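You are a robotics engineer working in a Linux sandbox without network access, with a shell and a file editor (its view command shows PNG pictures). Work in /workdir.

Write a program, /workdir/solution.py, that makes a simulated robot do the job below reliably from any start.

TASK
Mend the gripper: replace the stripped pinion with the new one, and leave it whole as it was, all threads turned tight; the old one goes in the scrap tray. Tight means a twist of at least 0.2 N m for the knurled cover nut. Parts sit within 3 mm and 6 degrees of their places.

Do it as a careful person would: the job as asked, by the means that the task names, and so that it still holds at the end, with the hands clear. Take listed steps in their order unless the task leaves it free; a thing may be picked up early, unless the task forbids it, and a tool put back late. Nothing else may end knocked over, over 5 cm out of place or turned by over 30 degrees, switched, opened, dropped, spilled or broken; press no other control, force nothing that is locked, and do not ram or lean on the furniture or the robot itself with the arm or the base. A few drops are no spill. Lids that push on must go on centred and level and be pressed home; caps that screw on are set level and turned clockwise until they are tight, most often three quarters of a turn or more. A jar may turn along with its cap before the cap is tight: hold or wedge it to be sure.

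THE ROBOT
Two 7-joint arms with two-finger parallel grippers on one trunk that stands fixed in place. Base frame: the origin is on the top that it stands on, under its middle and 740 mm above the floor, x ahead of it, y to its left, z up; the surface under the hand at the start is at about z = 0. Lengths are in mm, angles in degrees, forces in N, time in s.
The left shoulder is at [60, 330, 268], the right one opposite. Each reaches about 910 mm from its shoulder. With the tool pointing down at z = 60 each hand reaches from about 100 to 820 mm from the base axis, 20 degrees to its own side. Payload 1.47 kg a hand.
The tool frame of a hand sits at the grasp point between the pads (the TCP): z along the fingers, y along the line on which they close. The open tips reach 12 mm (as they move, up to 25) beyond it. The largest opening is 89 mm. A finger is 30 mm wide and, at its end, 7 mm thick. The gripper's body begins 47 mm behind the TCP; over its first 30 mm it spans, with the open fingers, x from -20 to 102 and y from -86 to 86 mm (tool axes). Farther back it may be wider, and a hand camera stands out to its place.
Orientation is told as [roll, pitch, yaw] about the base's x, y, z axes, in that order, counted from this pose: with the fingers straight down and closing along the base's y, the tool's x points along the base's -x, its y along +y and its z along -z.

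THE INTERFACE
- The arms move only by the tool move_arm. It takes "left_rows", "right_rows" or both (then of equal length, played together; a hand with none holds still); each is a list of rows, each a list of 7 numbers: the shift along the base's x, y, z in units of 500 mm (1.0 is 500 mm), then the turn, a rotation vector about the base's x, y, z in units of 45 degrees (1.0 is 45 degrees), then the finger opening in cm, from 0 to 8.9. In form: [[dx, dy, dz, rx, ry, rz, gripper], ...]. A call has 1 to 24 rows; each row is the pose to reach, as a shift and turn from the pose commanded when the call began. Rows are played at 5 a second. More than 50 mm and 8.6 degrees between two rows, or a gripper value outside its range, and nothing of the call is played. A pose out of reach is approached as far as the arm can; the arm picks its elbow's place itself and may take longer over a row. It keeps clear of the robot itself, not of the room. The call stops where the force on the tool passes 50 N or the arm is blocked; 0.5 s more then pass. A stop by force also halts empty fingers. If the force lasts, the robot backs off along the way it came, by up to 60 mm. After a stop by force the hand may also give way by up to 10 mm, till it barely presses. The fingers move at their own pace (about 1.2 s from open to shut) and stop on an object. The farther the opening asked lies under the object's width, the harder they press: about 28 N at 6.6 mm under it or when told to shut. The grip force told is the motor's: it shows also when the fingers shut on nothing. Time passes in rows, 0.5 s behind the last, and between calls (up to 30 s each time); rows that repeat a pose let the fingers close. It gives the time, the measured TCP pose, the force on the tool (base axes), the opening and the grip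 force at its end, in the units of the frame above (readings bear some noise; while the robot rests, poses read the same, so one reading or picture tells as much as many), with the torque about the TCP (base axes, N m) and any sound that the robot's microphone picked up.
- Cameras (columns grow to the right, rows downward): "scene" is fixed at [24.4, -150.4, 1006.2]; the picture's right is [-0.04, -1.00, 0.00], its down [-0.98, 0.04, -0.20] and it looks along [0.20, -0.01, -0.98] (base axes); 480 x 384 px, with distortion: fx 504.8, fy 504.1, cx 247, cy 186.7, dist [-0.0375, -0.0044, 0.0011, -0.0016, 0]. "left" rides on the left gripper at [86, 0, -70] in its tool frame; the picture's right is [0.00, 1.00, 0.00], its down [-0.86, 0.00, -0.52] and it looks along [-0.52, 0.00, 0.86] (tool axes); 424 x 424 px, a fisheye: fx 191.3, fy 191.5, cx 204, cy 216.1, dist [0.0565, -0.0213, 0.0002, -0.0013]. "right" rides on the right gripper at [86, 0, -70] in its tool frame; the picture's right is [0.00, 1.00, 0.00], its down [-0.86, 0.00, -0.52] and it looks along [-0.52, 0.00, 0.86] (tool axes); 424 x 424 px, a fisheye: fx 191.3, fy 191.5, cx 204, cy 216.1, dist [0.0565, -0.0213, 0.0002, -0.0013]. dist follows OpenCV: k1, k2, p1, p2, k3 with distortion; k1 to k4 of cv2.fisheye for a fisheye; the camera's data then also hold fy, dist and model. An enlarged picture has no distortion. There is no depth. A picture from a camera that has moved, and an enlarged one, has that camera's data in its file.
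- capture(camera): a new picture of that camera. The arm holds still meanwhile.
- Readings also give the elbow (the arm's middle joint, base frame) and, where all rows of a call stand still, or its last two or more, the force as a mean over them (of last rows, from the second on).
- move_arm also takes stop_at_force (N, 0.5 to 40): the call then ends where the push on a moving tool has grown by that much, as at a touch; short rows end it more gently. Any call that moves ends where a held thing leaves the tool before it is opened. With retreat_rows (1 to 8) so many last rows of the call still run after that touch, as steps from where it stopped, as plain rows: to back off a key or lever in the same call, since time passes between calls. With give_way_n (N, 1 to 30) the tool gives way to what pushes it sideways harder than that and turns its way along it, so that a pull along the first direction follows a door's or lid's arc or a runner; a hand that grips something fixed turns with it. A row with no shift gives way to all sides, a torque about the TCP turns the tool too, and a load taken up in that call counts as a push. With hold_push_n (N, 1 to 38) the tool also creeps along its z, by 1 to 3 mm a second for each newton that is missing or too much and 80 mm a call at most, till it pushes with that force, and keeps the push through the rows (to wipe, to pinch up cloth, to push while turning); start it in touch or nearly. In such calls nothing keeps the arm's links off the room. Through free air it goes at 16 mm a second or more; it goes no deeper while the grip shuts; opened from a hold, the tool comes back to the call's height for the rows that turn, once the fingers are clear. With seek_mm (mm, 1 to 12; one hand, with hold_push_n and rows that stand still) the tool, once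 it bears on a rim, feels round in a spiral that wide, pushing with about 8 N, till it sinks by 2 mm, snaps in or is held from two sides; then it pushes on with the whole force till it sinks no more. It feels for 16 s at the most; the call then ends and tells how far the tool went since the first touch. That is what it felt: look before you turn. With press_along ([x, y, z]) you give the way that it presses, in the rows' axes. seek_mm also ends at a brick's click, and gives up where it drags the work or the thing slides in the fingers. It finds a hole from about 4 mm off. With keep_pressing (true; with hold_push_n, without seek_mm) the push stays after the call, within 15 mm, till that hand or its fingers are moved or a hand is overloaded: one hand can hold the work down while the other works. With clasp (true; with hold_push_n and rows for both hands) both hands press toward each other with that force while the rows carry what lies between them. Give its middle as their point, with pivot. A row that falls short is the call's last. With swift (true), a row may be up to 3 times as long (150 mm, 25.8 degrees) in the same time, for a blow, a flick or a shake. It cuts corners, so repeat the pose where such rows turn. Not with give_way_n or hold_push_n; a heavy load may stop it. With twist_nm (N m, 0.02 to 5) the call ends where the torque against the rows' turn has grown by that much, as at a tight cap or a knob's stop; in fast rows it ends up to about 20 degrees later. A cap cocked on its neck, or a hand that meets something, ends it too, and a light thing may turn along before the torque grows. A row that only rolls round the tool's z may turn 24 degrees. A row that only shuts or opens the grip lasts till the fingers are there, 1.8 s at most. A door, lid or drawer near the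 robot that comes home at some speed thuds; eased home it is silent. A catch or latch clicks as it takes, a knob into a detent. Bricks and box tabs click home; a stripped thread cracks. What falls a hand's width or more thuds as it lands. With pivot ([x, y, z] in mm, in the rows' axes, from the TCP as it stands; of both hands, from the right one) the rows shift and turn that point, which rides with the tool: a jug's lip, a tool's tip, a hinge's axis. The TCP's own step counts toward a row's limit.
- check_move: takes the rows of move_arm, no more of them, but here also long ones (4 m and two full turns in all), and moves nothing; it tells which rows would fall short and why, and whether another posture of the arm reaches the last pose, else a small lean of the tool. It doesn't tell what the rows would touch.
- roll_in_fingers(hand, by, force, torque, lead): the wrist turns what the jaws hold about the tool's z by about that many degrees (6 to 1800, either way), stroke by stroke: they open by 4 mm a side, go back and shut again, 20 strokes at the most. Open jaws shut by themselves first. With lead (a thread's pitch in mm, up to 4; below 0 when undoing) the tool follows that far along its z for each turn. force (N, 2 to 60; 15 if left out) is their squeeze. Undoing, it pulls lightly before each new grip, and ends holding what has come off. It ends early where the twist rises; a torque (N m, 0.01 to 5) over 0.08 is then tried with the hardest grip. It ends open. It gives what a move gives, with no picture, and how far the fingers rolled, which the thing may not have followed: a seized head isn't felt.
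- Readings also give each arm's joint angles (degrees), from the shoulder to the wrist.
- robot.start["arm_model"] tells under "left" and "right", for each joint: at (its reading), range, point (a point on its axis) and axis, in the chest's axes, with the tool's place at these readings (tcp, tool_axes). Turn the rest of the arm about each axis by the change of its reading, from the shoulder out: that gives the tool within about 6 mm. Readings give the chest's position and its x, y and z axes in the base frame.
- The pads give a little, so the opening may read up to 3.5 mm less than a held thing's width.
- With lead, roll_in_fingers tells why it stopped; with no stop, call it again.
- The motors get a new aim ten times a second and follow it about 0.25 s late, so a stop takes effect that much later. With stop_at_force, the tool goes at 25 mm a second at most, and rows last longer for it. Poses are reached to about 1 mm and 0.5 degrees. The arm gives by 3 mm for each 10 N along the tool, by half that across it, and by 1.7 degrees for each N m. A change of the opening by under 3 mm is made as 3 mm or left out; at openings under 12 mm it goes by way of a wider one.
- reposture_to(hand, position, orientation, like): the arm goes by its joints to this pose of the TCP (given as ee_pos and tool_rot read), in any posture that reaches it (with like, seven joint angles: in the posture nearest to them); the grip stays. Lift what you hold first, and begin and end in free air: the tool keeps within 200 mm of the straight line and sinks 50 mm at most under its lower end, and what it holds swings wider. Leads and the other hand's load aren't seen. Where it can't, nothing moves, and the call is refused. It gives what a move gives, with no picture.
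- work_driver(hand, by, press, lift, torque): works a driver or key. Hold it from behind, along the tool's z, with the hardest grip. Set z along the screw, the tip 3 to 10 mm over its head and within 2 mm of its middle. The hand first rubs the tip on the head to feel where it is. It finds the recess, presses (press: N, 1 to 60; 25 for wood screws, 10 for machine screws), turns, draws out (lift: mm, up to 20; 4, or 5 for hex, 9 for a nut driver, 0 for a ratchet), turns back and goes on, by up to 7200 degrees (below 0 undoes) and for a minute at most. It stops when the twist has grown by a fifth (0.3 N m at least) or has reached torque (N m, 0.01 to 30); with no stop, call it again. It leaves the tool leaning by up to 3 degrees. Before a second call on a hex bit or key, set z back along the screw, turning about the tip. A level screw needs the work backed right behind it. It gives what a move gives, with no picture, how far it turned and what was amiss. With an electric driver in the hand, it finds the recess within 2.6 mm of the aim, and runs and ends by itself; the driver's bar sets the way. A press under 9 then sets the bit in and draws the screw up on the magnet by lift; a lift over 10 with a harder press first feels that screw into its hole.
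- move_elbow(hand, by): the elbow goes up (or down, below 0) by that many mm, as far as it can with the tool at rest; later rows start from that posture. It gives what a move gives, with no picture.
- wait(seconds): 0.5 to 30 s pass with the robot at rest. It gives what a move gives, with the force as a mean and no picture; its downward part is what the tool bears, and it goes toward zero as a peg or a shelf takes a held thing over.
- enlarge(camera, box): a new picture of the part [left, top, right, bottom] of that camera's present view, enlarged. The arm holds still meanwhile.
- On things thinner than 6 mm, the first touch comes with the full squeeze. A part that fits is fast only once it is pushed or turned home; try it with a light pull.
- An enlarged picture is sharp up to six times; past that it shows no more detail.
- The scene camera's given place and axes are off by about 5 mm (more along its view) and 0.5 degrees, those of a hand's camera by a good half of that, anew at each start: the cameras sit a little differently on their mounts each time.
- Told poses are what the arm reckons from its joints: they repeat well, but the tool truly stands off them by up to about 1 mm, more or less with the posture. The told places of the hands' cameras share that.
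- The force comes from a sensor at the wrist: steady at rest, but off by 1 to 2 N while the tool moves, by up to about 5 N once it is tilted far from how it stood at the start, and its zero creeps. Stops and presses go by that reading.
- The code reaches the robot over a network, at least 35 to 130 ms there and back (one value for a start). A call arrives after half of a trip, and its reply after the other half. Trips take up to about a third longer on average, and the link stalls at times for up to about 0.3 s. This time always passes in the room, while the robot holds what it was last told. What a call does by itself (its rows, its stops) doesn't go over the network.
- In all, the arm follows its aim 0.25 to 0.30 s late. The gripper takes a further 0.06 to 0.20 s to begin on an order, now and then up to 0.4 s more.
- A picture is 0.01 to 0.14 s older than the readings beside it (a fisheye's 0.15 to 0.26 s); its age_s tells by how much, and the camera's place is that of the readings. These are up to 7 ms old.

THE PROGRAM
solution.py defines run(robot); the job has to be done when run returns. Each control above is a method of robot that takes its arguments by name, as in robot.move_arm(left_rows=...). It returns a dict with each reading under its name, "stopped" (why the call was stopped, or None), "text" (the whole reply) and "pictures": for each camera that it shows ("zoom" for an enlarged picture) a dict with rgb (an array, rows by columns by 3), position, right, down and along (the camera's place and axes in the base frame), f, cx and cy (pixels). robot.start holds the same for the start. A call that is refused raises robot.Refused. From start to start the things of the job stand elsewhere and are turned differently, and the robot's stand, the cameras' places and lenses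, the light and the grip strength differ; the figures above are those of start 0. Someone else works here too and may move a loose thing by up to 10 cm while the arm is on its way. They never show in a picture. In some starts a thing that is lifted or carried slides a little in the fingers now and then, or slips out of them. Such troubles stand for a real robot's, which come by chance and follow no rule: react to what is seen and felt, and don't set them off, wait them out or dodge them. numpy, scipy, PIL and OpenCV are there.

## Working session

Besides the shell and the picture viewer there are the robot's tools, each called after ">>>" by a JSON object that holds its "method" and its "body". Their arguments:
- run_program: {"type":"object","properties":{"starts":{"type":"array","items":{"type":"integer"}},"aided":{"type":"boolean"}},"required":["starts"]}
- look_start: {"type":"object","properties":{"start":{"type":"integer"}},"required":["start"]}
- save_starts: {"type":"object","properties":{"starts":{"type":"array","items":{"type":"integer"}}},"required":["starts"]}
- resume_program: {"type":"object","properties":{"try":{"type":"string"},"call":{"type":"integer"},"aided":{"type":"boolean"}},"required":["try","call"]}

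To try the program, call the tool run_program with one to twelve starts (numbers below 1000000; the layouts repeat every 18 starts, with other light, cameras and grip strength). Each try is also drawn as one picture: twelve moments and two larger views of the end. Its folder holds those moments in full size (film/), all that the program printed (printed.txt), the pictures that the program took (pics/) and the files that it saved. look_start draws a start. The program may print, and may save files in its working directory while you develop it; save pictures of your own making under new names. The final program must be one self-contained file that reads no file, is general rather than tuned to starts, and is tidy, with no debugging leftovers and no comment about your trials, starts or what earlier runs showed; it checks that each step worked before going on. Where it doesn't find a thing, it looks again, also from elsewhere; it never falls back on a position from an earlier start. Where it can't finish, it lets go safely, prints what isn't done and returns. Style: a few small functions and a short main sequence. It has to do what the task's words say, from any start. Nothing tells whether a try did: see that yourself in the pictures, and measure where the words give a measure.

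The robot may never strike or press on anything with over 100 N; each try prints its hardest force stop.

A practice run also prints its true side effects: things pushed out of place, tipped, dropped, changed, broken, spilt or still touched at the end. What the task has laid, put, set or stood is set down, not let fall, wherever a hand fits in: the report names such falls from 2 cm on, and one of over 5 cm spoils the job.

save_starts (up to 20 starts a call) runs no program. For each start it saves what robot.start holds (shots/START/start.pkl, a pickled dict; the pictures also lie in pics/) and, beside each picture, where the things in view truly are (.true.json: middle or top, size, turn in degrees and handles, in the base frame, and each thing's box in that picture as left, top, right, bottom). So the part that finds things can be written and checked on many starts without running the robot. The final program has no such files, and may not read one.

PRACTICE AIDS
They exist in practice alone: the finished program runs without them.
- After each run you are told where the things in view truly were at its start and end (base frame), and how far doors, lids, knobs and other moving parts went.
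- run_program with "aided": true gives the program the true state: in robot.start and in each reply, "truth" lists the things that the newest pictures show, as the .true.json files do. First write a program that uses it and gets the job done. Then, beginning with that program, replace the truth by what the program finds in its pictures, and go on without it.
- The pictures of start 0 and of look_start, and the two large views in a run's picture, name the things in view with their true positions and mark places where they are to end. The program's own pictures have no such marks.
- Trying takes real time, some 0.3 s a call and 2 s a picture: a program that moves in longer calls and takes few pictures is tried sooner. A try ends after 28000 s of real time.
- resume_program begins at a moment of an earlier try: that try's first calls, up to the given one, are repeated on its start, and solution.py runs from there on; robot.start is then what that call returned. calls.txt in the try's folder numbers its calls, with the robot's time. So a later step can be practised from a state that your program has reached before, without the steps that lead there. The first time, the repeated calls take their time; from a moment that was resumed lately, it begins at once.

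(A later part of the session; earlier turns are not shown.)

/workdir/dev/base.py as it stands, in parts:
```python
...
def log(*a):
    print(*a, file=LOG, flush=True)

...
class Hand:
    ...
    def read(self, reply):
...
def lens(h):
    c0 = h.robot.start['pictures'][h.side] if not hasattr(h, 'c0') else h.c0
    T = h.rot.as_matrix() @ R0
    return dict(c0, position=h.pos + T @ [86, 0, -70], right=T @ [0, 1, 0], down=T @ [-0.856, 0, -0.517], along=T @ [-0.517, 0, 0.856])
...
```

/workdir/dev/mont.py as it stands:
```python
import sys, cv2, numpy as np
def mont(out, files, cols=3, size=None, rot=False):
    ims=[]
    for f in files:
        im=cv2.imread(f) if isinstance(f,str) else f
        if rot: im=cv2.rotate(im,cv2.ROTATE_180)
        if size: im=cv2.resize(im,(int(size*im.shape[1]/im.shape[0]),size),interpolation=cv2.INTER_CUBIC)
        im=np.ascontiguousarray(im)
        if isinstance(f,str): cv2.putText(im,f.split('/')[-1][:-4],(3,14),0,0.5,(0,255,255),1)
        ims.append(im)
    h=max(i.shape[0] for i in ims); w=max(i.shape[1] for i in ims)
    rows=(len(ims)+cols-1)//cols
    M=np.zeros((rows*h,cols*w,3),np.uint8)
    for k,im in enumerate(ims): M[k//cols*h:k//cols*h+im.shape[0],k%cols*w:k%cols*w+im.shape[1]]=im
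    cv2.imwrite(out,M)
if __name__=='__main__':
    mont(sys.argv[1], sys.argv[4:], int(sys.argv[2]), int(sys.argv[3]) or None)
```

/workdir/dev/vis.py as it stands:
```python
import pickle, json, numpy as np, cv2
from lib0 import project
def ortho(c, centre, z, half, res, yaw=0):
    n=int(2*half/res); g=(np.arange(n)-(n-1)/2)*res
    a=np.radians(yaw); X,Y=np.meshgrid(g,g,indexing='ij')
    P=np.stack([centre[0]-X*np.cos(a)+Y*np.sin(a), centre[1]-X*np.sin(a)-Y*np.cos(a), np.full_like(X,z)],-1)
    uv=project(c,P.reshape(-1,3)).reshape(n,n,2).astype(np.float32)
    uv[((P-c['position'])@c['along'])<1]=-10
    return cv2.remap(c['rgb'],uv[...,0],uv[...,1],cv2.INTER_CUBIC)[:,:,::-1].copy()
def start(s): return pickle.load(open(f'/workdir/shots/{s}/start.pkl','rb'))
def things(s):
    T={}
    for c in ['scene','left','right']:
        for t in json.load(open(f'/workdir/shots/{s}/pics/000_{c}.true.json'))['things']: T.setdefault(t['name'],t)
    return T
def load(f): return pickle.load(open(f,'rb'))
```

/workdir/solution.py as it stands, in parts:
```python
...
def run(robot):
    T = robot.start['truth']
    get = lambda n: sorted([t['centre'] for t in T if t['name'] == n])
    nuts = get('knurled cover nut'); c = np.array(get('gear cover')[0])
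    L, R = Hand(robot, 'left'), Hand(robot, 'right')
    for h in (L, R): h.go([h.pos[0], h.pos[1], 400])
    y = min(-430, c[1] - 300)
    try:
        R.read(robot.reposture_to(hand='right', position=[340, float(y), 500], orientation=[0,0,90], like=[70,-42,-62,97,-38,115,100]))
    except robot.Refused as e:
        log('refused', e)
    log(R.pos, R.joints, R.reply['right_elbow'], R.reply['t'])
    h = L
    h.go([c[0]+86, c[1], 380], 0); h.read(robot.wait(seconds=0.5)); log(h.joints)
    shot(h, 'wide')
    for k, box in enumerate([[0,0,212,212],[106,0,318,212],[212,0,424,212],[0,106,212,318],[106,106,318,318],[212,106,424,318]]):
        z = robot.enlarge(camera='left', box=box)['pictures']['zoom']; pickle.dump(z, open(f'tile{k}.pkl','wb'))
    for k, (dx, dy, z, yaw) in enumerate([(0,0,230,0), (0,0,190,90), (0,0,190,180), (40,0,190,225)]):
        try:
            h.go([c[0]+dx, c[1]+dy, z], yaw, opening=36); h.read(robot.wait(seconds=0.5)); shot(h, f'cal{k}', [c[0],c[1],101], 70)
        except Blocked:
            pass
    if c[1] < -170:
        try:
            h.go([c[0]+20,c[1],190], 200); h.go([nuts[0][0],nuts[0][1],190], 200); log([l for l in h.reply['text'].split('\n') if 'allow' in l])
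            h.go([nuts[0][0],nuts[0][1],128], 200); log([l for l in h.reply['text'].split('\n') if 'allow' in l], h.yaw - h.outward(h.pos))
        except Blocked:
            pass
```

View /workdir/dev/m2.png

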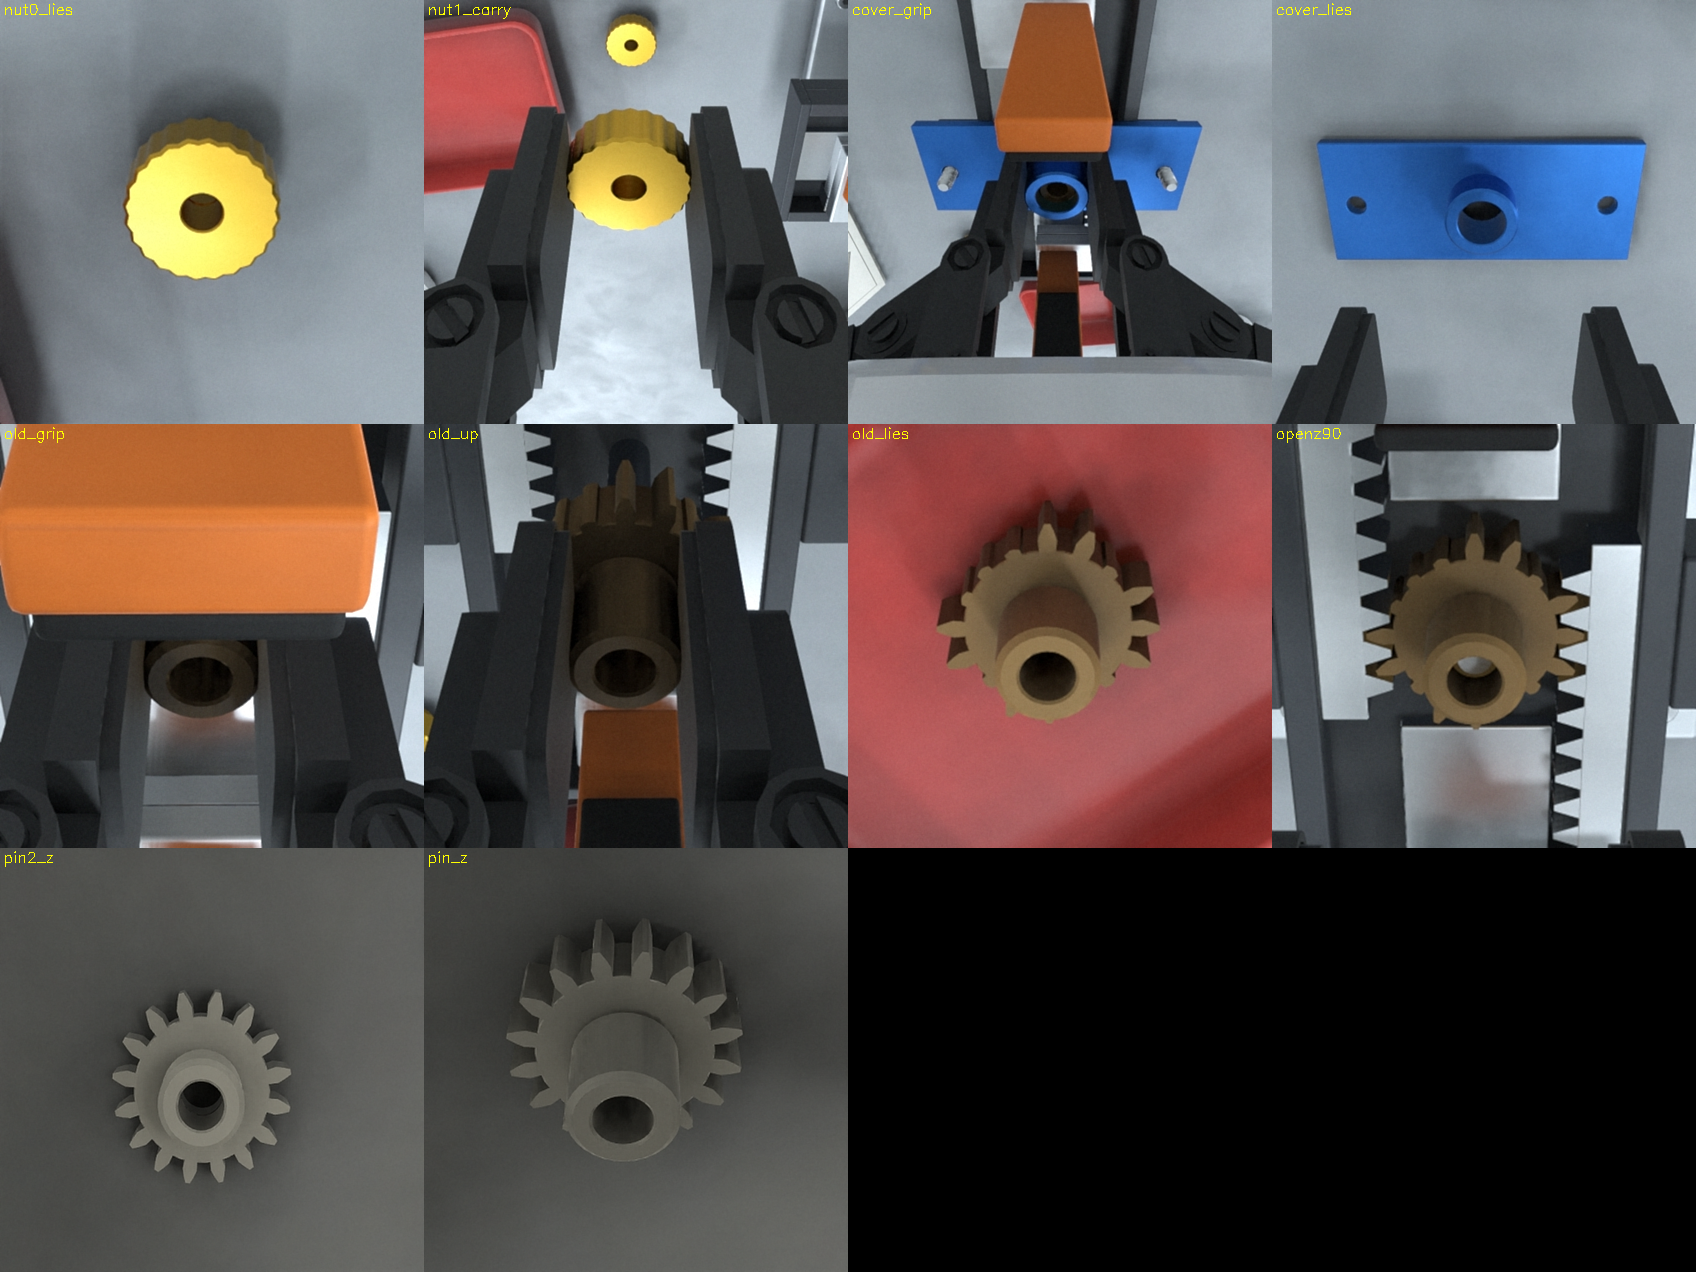

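```bash
cd /workdir/dev; cat > src/a_head.py <<'E'
"""Mend the rack gripper: nuts off, cover off, change the pinion, cover on, nuts tight.

Lengths are in mm, angles in degrees, forces in N and twists in N m. The gripper that is being
mended is called the gearbox here, to tell it from the robot's own hands. A part's place is the
middle of its top face; its yaw is that of a hand that grips it, the fingers closing along its y.
"""
from dataclasses import dataclass, replace
from itertools import combinations, product

import cv2
import numpy as np
from scipy.ndimage import gaussian_filter1d
from scipy.optimize import least_squares
from scipy.spatial.transform import Rotation

UP = np.array([0.0, 0.0, 1.0])
FLAT = np.array([1.0, 1.0, 0.0])


class Trouble(Exception):
    """A step did not work out."""


class Slipped(Trouble):
    """The part is no longer in the fingers."""


# ---------------------------------------------------------------- geometry

def wrap(angle, period=360.0):
    return (angle + period / 2) % period - period / 2


def heading(vector):
    return np.degrees(np.arctan2(vector[1], vector[0]))


def turned(yaw):
    return Rotation.from_euler('z', yaw, degrees=True)


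def span(a, b):
    """Distance between two places, seen from above."""
    return np.linalg.norm((np.asarray(a, float) - b)[..., :2], axis=-1)


def at_height(place, z):
    return place * FLAT + z * UP


def grid(centre, half, cell):
    """A level square of points round the centre."""
    line = np.arange(-round(half / cell), round(half / cell) + 1) * cell
    x, y = np.meshgrid(line, line, indexing='ij')
    return centre + np.stack([x, y, 0 * x], axis=-1)


@dataclass
class Pose:
    place: np.ndarray
    turn: Rotation

    @property
    def yaw(self):
        return heading(self.turn.apply([1, 0, 0]))

    @property
    def tilt(self):
        return np.degrees(np.arccos(min(1.0, self.turn.apply(UP)[2])))

    def inverse(self):
        return Pose(-self.turn.inv().apply(self.place), self.turn.inv())

    def __call__(self, points):
        return np.asarray(points, float) @ self.turn.as_matrix().T + self.place

    def __mul__(self, other):
        return Pose(self(other.place), self.turn * other.turn)


def level(place, yaw=0.0):
    return Pose(np.array(place, float), turned(yaw))


@dataclass
class Box:
    pose: Pose
    half: tuple

    def distance(self, points):
        return np.linalg.norm(np.maximum(abs(self.pose.inverse()(points)) - self.half, 0), axis=-1)


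# ---------------------------------------------------------------- the parts

def ring(radius, z=0.0, y=0.0, count=32):
    """Edge points of a circle. Like every outline: rows of a point and the direction across the edge."""
    out = turned(np.arange(count) * 360 / count).apply([1, 0, 0])
    return np.stack([out * radius + [0, y, z], out], axis=1)


def edge(start, end, count):
    points = np.linspace(start, end, 2 * count + 1)[1::2]
    across = np.cross(np.subtract(end, start), UP) / span(end, start)
    return np.stack([points, np.tile(across, (count, 1))], axis=1)


def repeated(outline, count):
    return np.concatenate([outline @ turned(k * 360 / count).as_matrix().T for k in range(count)])


@dataclass
class Kind:
    name: str
    tint: tuple          # lowest and highest log(red / green) and log(green / blue), the table's being zero
    outline: np.ndarray
    half: tuple          # half sizes
    width: float         # where the fingers take it
    grip: float          # height of the TCP over its top
    period: float        # it looks the same after this turn; 0 if it is round

    @property
    def height(self):
        return 2 * self.half[2]


NUT_EDGES = np.concatenate([ring(3.3, count=24), ring(12.5, count=48)])
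COVER_EDGES = np.concatenate([
    ring(8.6), ring(12.3),
    repeated(np.concatenate([ring(3.6, -15, 47, 12), edge((24, -58, -15), (24, 58, -15), 16),
                             edge((-24, 58, -15), (24, 58, -15), 8)]), 2)])
PINION_EDGES = np.concatenate([
    ring(4.25), ring(7.0),
    repeated(np.concatenate([edge((15.5, side * 1.55, -16), (18, side * 0.6, -16), 2) for side in (1, -1)]
                            + [edge((13.4, 2.2, -16), (13.2, 3.1, -16), 1)]), 16)])

NUT = Kind('nut', ((0.03, 0.35), (0.42, 2.0)), NUT_EDGES, (13, 13, 7.5), 26, 14.5, 0)
COVER = Kind('cover', ((-2.0, -1.5), (-0.3, -0.2)), COVER_EDGES, (24, 58, 10), 26, 12, 180)
NEW_PINION = Kind('new pinion', ((-0.02, 0.022), (0.07, 0.12)), PINION_EDGES, (18, 18, 13), 16, 11.5, 22.5)
OLD_PINION = replace(NEW_PINION, name='stripped pinion', tint=((0.08, 0.2), (0.35, 0.6)))
TRAY_TINT = ((0.35, -0.15), (2.0, 0.25))
PAPER_TINT = ((-0.02, 0.04), (0.1, 0.16))

STUD_OFFSET = 47         # the two studs, from the gearbox's middle along its y
COVER_TOP = 101          # top of the cover's boss and of the tight nuts
PINION_TOP = 96
TRAY_HALF = (65, 50, 14)
LEAFLET_HALF = (30, 210, 149)    # with the prop behind its sheet
LEAFLET_LEAN = 27


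E
cat > src/b_see.py <<'E'
# ---------------------------------------------------------------- pictures

def camera_axes(pic):
    return np.column_stack([pic['right'], pic['down'], pic['along']])


def remounted(pic, mount):
    """The picture with its camera shifted and turned by the six numbers of mount, in its own axes."""
    axes = camera_axes(pic)
    right, down, along = (axes @ Rotation.from_rotvec(mount[3:], degrees=True).as_matrix()).T
    return dict(pic, position=pic['position'] + axes @ mount[:3], right=right, down=down, along=along)


def project(pic, points):
    """Column and row at which the picture shows points of the base frame."""
    x, y, z = np.moveaxis((points - pic['position']) @ camera_axes(pic), -1, 0)
    k = pic.get('dist')
    if pic.get('model') == 'fisheye':
        radius = np.hypot(x, y) + 1e-9
        angle = np.arctan2(radius, z)
        scale = angle * np.polyval([*k[::-1], 1], angle ** 2) / radius
        x, y = x * scale, y * scale
    else:
        x, y = x / np.maximum(z, 1), y / np.maximum(z, 1)
        if k is not None:
            r2 = np.minimum(x * x + y * y, 1)
            scale = np.polyval([k[4], k[1], k[0], 1], r2)
            x, y = (x * scale + 2 * k[2] * x * y + k[3] * (r2 + 2 * x * x),
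                    y * scale + 2 * k[3] * x * y + k[2] * (r2 + 2 * y * y))
    return np.stack([pic['cx'] + pic['f'] * x, pic['cy'] + pic.get('fy', pic['f']) * y], axis=-1)


def sample(image, pixels):
    """The image's values at a two-dimensional array of pixels; NaN outside it."""
    return cv2.remap(image, pixels.astype(np.float32), None, cv2.INTER_LINEAR, borderValue=(np.nan,) * 4)


def log_colour(pic, blur):
    return np.log(cv2.GaussianBlur(pic['rgb'].astype(np.float32), (0, 0), blur) + 10)


def pixels_per_mm(pic, place):
    return pic['f'] / np.linalg.norm(place - pic['position'])


class TopView:
    """A picture laid on a level plane, its colours counted from the table's."""

    def __init__(self, pic, centre, half=500, cell=2.0):
        self.points, self.cell = grid(centre, half, cell), cell
        colour = sample(log_colour(pic, 0.7), project(pic, self.points))
        sight = self.points - pic['position']
        colour[sight @ pic['along'] < 0.45 * np.linalg.norm(sight, axis=-1)] = np.nan
        self.tint = colour[..., :2] - colour[..., 1:]
        self.light = colour.mean(axis=-1)
        seen = ~np.isnan(self.light)
        if seen.any():
            warmth = self.tint.sum(axis=-1)
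            counts, edges = np.histogram(warmth[seen], 160, (-0.4, 0.4))
            table = abs(warmth - edges[gaussian_filter1d(counts, 2).argmax()]) < 0.02
            self.tint -= np.median(self.tint[table], axis=0)
            self.light -= np.median(self.light[table])

    def mask(self, tint):
        return ((self.tint > tint[0]) & (self.tint < tint[1])).all(axis=-1)

    def hulls(self, tint, thinnest=8):
        """The convex outlines of the patches of that tint, the largest first."""
        size = round(thinnest / self.cell) | 1
        brush = cv2.getStructuringElement(cv2.MORPH_ELLIPSE, (size, size))
        mask = cv2.morphologyEx(self.mask(tint).astype(np.uint8), cv2.MORPH_OPEN, brush)
        contours = cv2.findContours(mask, cv2.RETR_EXTERNAL, cv2.CHAIN_APPROX_SIMPLE)[0]
        hulls = [cv2.convexHull(contour)[:, 0] for contour in sorted(contours, key=cv2.contourArea, reverse=True)]
        return [self.points[hull[:, 1], hull[:, 0], :2].astype(np.float32) for hull in hulls]

    def patches(self, tint, length, breadth, slack):
        """Poses, with y along the long side, of the patches that have that tint and about that size."""
        found = []
        for hull in self.hulls(tint):
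            middle, sides, angle = cv2.minAreaRect(hull)
            if abs(max(sides) - length) < slack and abs(min(sides) - breadth) < slack:
                found.append(level([*middle, self.points[0, 0, 2]], angle + 90 * (sides[0] > sides[1])))
        return found


def spot_gearbox(pic, centre):
    """Rough pose of the closed gearbox: two nuts at their distance with the cover between them."""
    view = TopView(pic, at_height(centre, COVER_TOP))
    covered = view.points[view.mask(COVER.tint)]
    nuts = [pose.place for pose in view.patches(NUT.tint, 26, 26, 14)]
    for a, b in combinations(nuts, 2):
        middle = (a + b) / 2
        if abs(span(a, b) - 2 * STUD_OFFSET) < 10 and (span(covered, middle) < 25).sum() * view.cell ** 2 > 700:
            return level(middle, heading(b - a) + 90)
    return None


def spot_tray(pic, centre):
    view = TopView(pic, at_height(centre, 2 * TRAY_HALF[2] - 4))
    for pose in view.patches(TRAY_TINT, 2 * TRAY_HALF[0], 2 * TRAY_HALF[1], 22):
        return Box(level(at_height(pose.place, TRAY_HALF[2]), pose.yaw + 90), TRAY_HALF)
    return None


def spot_leaflet(pic, centre):
    """The standing leaflet, from the edge of its sheet that rests on the table."""
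    for hull in TopView(pic, at_height(centre, 0), half=600).hulls(PAPER_TINT)[:1]:
        corners = np.pad(cv2.approxPolyDP(hull, 15, True)[:, 0], ((0, 0), (0, 1)))
        sides = [(a, b) for a, b in zip(corners, np.roll(corners, -1, axis=0))
                 if abs(span(a, b) - 2 * LEAFLET_HALF[1]) < 50]
        for a, b in sorted(sides, key=lambda side: span((side[0] + side[1]) / 2, pic['position']))[:1]:
            back = np.cross(b - a, UP)
            foot = level((a + b) / 2, heading(back * np.sign(back @ (corners.mean(axis=0) - a))))
            lean = Pose(np.zeros(3), Rotation.from_euler('y', LEAFLET_LEAN, degrees=True))
            return Box(foot * lean * level([LEAFLET_HALF[0], 0, LEAFLET_HALF[2]]), LEAFLET_HALF)
    return None


def image_normals(pic, outline, pose):
    """Unit vectors across the outline's edges as they lie in the picture."""
    points, across = outline[:, 0], outline[:, 1]
    along = project(pic, pose(points + 0.1 * np.cross(across, UP))) - project(pic, pose(points))
    return along[:, ::-1] * [1, -1] / np.linalg.norm(along, axis=1, keepdims=True)


def best_match(pic, outline, poses, shifts, blur):
    """Of all poses and shifts, the one at which the outline lies best on edges, and how well (up to 1)."""
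    pixels = max(0.8, blur * pixels_per_mm(pic, poses[0].place))
    down, right = np.gradient(log_colour(pic, pixels) * pixels, axis=(0, 1))
    best = (-1.0, poses[0])
    for pose in poses:
        at = project(pic, pose(outline[:, 0]) + shifts[:, None])
        gx, gy = sample(right, at), sample(down, at)
        nx, ny = image_normals(pic, outline, pose).T[..., None]
        across, along = np.linalg.norm(gx * nx + gy * ny, axis=-1), np.linalg.norm(gy * nx - gx * ny, axis=-1)
        scores = np.nan_to_num((across - along) / (across + along + 0.03)).mean(axis=1)
        if scores.max() > best[0]:
            best = (scores.max(), Pose(pose.place + shifts[scores.argmax()], pose.turn))
    return best[1], best[0]


def edge_pixels(pic, outline, pose, band):
    """For each point of the outline, the pixel of the sharpest edge within the band and its weight."""
    offsets = np.linspace(-band - 0.3, band + 0.3, 41)
    at = project(pic, pose(outline[:, None, 0] + outline[:, None, 1] * offsets[:, None]))
    profiles = gaussian_filter1d(sample(log_colour(pic, 1.0), at), 1.5, axis=1, order=1)
    contrast = np.nan_to_num(np.linalg.norm(profiles, axis=-1)) / (offsets[1] - offsets[0])
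    peak = (contrast * (abs(offsets) <= band)).argmax(axis=1)
    rows = np.arange(len(outline))
    strength = contrast[rows, peak]
    crest = (strength >= contrast[rows, peak - 1]) & (strength >= contrast[rows, peak + 1])
    return at[rows, peak], crest * strength / (strength + 0.1)


def misses(pic, outline, pose, edges):
    """How far, in mm, each point of the outline lies from its edge in the picture."""
    pixels, weights = edges
    error = (project(pic, pose(outline[:, 0])) - pixels) * image_normals(pic, outline, pose)
    return error.sum(axis=1) * weights / pixels_per_mm(pic, pose.place)


def fit_outline(pic, outline, pose, doubt):
    """The pose near the given one that fits the edges; doubt is how far each of its six numbers may be off."""
    def moved(change):
        return Pose(pose.place + change[:3], Rotation.from_rotvec(change[3:], degrees=True) * pose.turn)

    change = np.zeros(6)
    for band in (1.2, 0.7, 0.45):
        edges = edge_pixels(pic, outline, moved(change), band)
        change = least_squares(
            lambda c: np.append(np.arcsinh(misses(pic, outline, moved(c), edges) / 0.08), c / doubt),
            change).x
    return moved(change)


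def measure(pic, kind, guess, reach, depth=0.0, swing=0.0):
    """A part's pose and how well it fits, sought within reach (level), depth (in height) and swing (in yaw)."""
    sight = guess.place - pic['position']
    step = max(0.6, reach / 12)
    heights = np.linspace(-depth, depth, 1 + 2 * int(np.ceil(depth / 3)))
    shifts = (grid(np.zeros(3), reach, step).reshape(-1, 1, 3) + heights[:, None] * sight / sight[2]).reshape(-1, 3)
    yaws = np.linspace(-swing, swing, 1 + 2 * int(np.ceil(swing * kind.half[1] / 50)))
    pose, _ = best_match(pic, kind.outline, [level(guess.place, guess.yaw + yaw) for yaw in yaws], shifts, step / 2)
    lean = 2.0 if depth else 0.01
    pose = fit_outline(pic, kind.outline, pose, np.array([3, 3, 3 if depth else 0.01, lean, lean, 3 if swing else 0.01]))
    return best_match(pic, kind.outline, [pose], np.zeros((1, 3)), 0.25)


E
cat > v.py <<'E'
import pickle, sys, time, json
exec(open('/workdir/dev/src/a_head.py').read()); exec(open('/workdir/dev/src/b_see.py').read())
from mont import mont
np.set_printoptions(precision=2, suppress=True, linewidth=200)
def load(f): return pickle.load(open(f,'rb'))
def drawn(pic, outline, pose, text=''):
    im = pic['rgb'][:,:,::-1].copy()
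    for p in project(pic, pose(outline[:,0])):
        if np.isfinite(p).all() and abs(p).max()<2000: cv2.circle(im, tuple((p*16).astype(int)), 14, (0,0,255), -1, cv2.LINE_AA, 4)
    cv2.putText(im, text, (3,14), 0, 0.5, (0,255,255), 1)
    return im
def txt(p): return f"{p.place} yaw {p.yaw:.1f} tilt {p.tilt:.1f}"
E
cat > t2.py <<'E'
from v import *
import vis
for s in range(18):
    st=vis.start(s); T=vis.things(s); c=np.array(T['gear cover']['centre'])
    out=[]
    for cam in ('scene','left','right'):
        g=spot_gearbox(st['pictures'][cam], np.array([300.,0,0]))
        out.append('-' if g is None else f"{(g.place-c)[:2].round()} {wrap(g.yaw-T['gear cover']['yaw'],180):.0f}")
    print(s,out)
for s in (0,1,3,4,6,8,9,10,13,16,17):
    p=load(f'../runs/010_start{s}/wide.pkl'); T={t['name']:t for t in p['truth']}; c=np.array(T['gear cover']['centre'])
    t0=time.time()
    g=spot_gearbox(p,c); t=spot_tray(p,c); l=spot_leaflet(p,c)
    pins=TopView(p,at_height(c,8)).patches(NEW_PINION.tint,34,28,16)
    L=T['leaflet']; foot=level(at_height(np.array(L['centre']),0),L['yaw']+90)([-96,0,0])
    print(s,(g.place-c)[:2].round(), 'tray', t and ((t.pose.place-T['scrap tray']['centre'])[:2].round(), round(wrap(t.pose.yaw-T['scrap tray']['yaw'],180))),
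      'leaf', l and ((l.pose([-30,0,-149])-foot).round(), round(wrap(l.pose.yaw-L['yaw']-90))), 'pin', [(q.place-T['new pinion']['centre'])[:2].round().tolist() for q in pins], round(time.time()-t0,2))
E
python3 t2.py
```

```text
0 ['[ 3. -6.] 1', '[-8.  1.] 0', '[-2. -2.] -2']
1 ['[10. 10.] 1', '[1. 5.] -0', '[-6. -2.] 1']
2 ['[8. 4.] 1', '[-4. -2.] 1', '[-1. -1.] 0']
3 ['[-6.  1.] 1', '[ 0. -2.] -0', '[-9. -7.] 1']
4 ['[ 2. -6.] -1', '[ 0. -1.] 0', '[-1. -8.] -1']
5 ['[-4. -0.] 1', '[3. 4.] 1', '[-1. -3.] -0']
6 ['[9. 3.] -0', '[-0. -4.] 0', '[2. 4.] -1']
7 ['[2. 3.] 1', '[ 0. -5.] 0', '[-1. -2.] 0']
8 ['[-5. -0.] 1', '[0. 3.] 0', '[-1.  3.] 0']
9 ['[-0. 15.] 1', '[3. 1.] 0', '[-2. -5.] 0']
10 ['[ 3. -4.] 0', '[ 0. -0.] 0', '[-2. -6.] -0']
11 ['[-4. -4.] -1', '[-6. -3.] -0', '[-3. -1.] -0']
12 ['[10.  4.] -1', '[0. 1.] 0', '[-4. -2.] -1']
13 ['[ -5. -10.] 0', '[-0.  0.] 0', '[-4. -4.] 0']
14 ['[-11.   5.] -0', '[ 0. -1.] -0', '[-1.  4.] -1']
15 ['[0. 4.] 1', '[-1. -2.] -0', '[0. 5.] -1']
16 ['[17.  5.] 1', '[3. 0.] 0', '[-2. -5.] -1']
17 ['[-0. -1.] -0', '[0. 0.] -0', '-']
0 [-6.  0.] tray (array([-7., -1.]), 0) leaf (array([-1., -1.,  0.]), 1) pin [[-7.0, -1.0], [394.0, 456.0], [364.0, -156.0], [433.0, 323.0]] 0.23Traceback (most recent call last):
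  File "/workdir/dev/t2.py", line 16, in <module>
    print(s,(g.place-c)[:2].round(), 'tray', t and ((t.pose.place-T['scrap tray']['centre'])[:2].round(), round(wrap(t.pose.yaw-T['scrap tray']['yaw'],180))),
                                                                  ~^^^^^^^^^^^^^^
KeyError: 'scrap tray'
```

```bash
cd /workdir/dev; sed -i "s/T={t\['name'\]:t for t in p\['truth'\]}/T=vis.things(s)/; s/^for s in range(18):/for s in ():/" t2.py; python3 t2.py
cat > t3.py <<'E'
from v import *
m=np.load('m11.npy'); r='../runs/009_start11/'
L=lambda n: remounted(load(r+n+'.pkl'),m)
ims=[]
def one(name,kind,guess,yaw,pic=None,**kw):
    pic=pic or L(name)
    if guess is None: guess=pic['tcp']-kind.grip*UP; yaw=pic['rpy'][2]
    t0=time.time(); p,s=measure(pic,kind,level(guess,yaw),**kw)
    rel=(level(pic['tcp'],pic['rpy'][2]).inverse()*p).place if 'tcp' in pic else None
    print(name,txt(p),f'score {s:.2f}',rel,round(time.time()-t0,2)); ims.append(drawn(pic,kind.outline,p,name))
one('nut0_lies',NUT,[276,129,15],0,reach=8,depth=6)
one('nut0_held',NUT,None,0,reach=5,depth=6)
one('nut1_carry',NUT,None,0,reach=5,depth=6)
for n in ('cover_grip','cover_up','cover_held'): one(n,COVER,None,0,reach=5,depth=6,swing=3)
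one('cover_before',COVER,[255,-30,101],90,reach=5,depth=6,swing=3)
one('cover_lies',COVER,[195,-231,20],90,reach=8,depth=6,swing=6)
one('old_up',OLD_PINION,None,0,reach=5,depth=6,swing=11)
one('old_lies',OLD_PINION,[240,222,30],0,reach=8,depth=6,swing=11)
one('openz90',OLD_PINION,[255,-30,96],0,reach=5,depth=6,swing=11)
one('openz180',OLD_PINION,[255,-30,96],0,reach=5,depth=6,swing=11)
for n in ('pin_z','pin2_z'):
    p=load(f'../runs/003_start0/{n}.pkl'); p=p.get('pictures',{}).get('zoom',p)
    one(n,NEW_PINION,[329,-365,26],0,pic=p,reach=10,depth=6,swing=11)
mont('m1.png',ims,4)
E
python3 t3.py
```

```text
0 [-6.  0.] tray (array([-7., -1.]), 0) leaf (array([-1., -1.,  0.]), 1) pin [[-7.0, -1.0], [394.0, 456.0], [364.0, -156.0], [433.0, 323.0]] 0.33
1 [2. 0.] tray (array([ 3., -6.]), 0) leaf (array([8., 4., 0.]), -1) pin [[3.0, 4.0], [-334.0, 594.0]] 0.24
3 [ 0. -3.] tray (array([ 1., -4.]), 0) leaf (array([13., -3.,  0.]), -1) pin [[2.0, -4.0], [583.0, 300.0], [673.0, -268.0]] 0.25
nut0_lies [273.48 130.45  14.51] yaw 0.0 tilt 0.1 score 0.66 [  1.92  -4.55 -98.39] 0.1
nut0_held [208.   -30.72 128.59] yaw -92.5 tilt 0.1 score 0.51 [  0.42   0.12 -15.61] 0.09
nut1_carry [334.86 129.82 174.76] yaw 180.0 tilt 0.6 score 0.65 [ -0.36  -0.32 -15.34] 0.1
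cover_grip [255.48 -29.06 100.82] yaw 90.0 tilt 0.5 score 0.60 [  1.33  -0.58 -12.08] 0.27
cover_up [255.6  -28.72 121.03] yaw 90.3 tilt 0.6 score 0.69 [  0.68  -0.5  -11.87] 0.28
cover_held [255.23 -29.76 177.67] yaw 89.8 tilt 0.3 score 0.69 [  0.74  -0.33 -11.63] 0.36
cover_before [255.13 -28.53 100.4 ] yaw 89.9 tilt 0.4 score 0.64 [  0.77   1.07 -69.5 ] 0.28
cover_lies [ 194.43 -228.22   20.77] yaw 89.6 tilt 0.4 score 0.67 [  0.98   0.27 -89.43] 0.82
old_up [255.34 -31.36 128.96] yaw 89.8 tilt 1.3 score 0.31 [-0.66 -0.04 -8.34] 0.36
old_lies [239.3  222.77  30.19] yaw -7.5 tilt 0.6 score 0.52 [  1.95  -0.57 -79.01] 0.55
openz90 [255.17 -29.27  97.8 ] yaw -0.2 tilt 0.9 score 0.46 [  0.93  -0.17 -81.8 ] 0.35
openz180 [254.72 -28.81  96.27] yaw 0.1 tilt 1.1 score 0.53 [  0.07  -1.39 -83.93] 0.34
pin_z [ 331.25 -367.55   25.61] yaw -10.0 tilt 0.5 score 0.58 None 0.56
pin2_z [ 330.93 -367.29   26.39] yaw -9.9 tilt 0.3 score 0.76 None 0.55Traceback (most recent call last):
  File "/workdir/dev/t2.py", line 16, in <module>
    print(s,(g.place-c)[:2].round(), 'tray', t and ((t.pose.place-T['scrap tray']['centre'])[:2].round(), round(wrap(t.pose.yaw-T['scrap tray']['yaw'],180))),
                                                                  ~^^^^^^^^^^^^^^
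KeyError: 'scrap tray'
```

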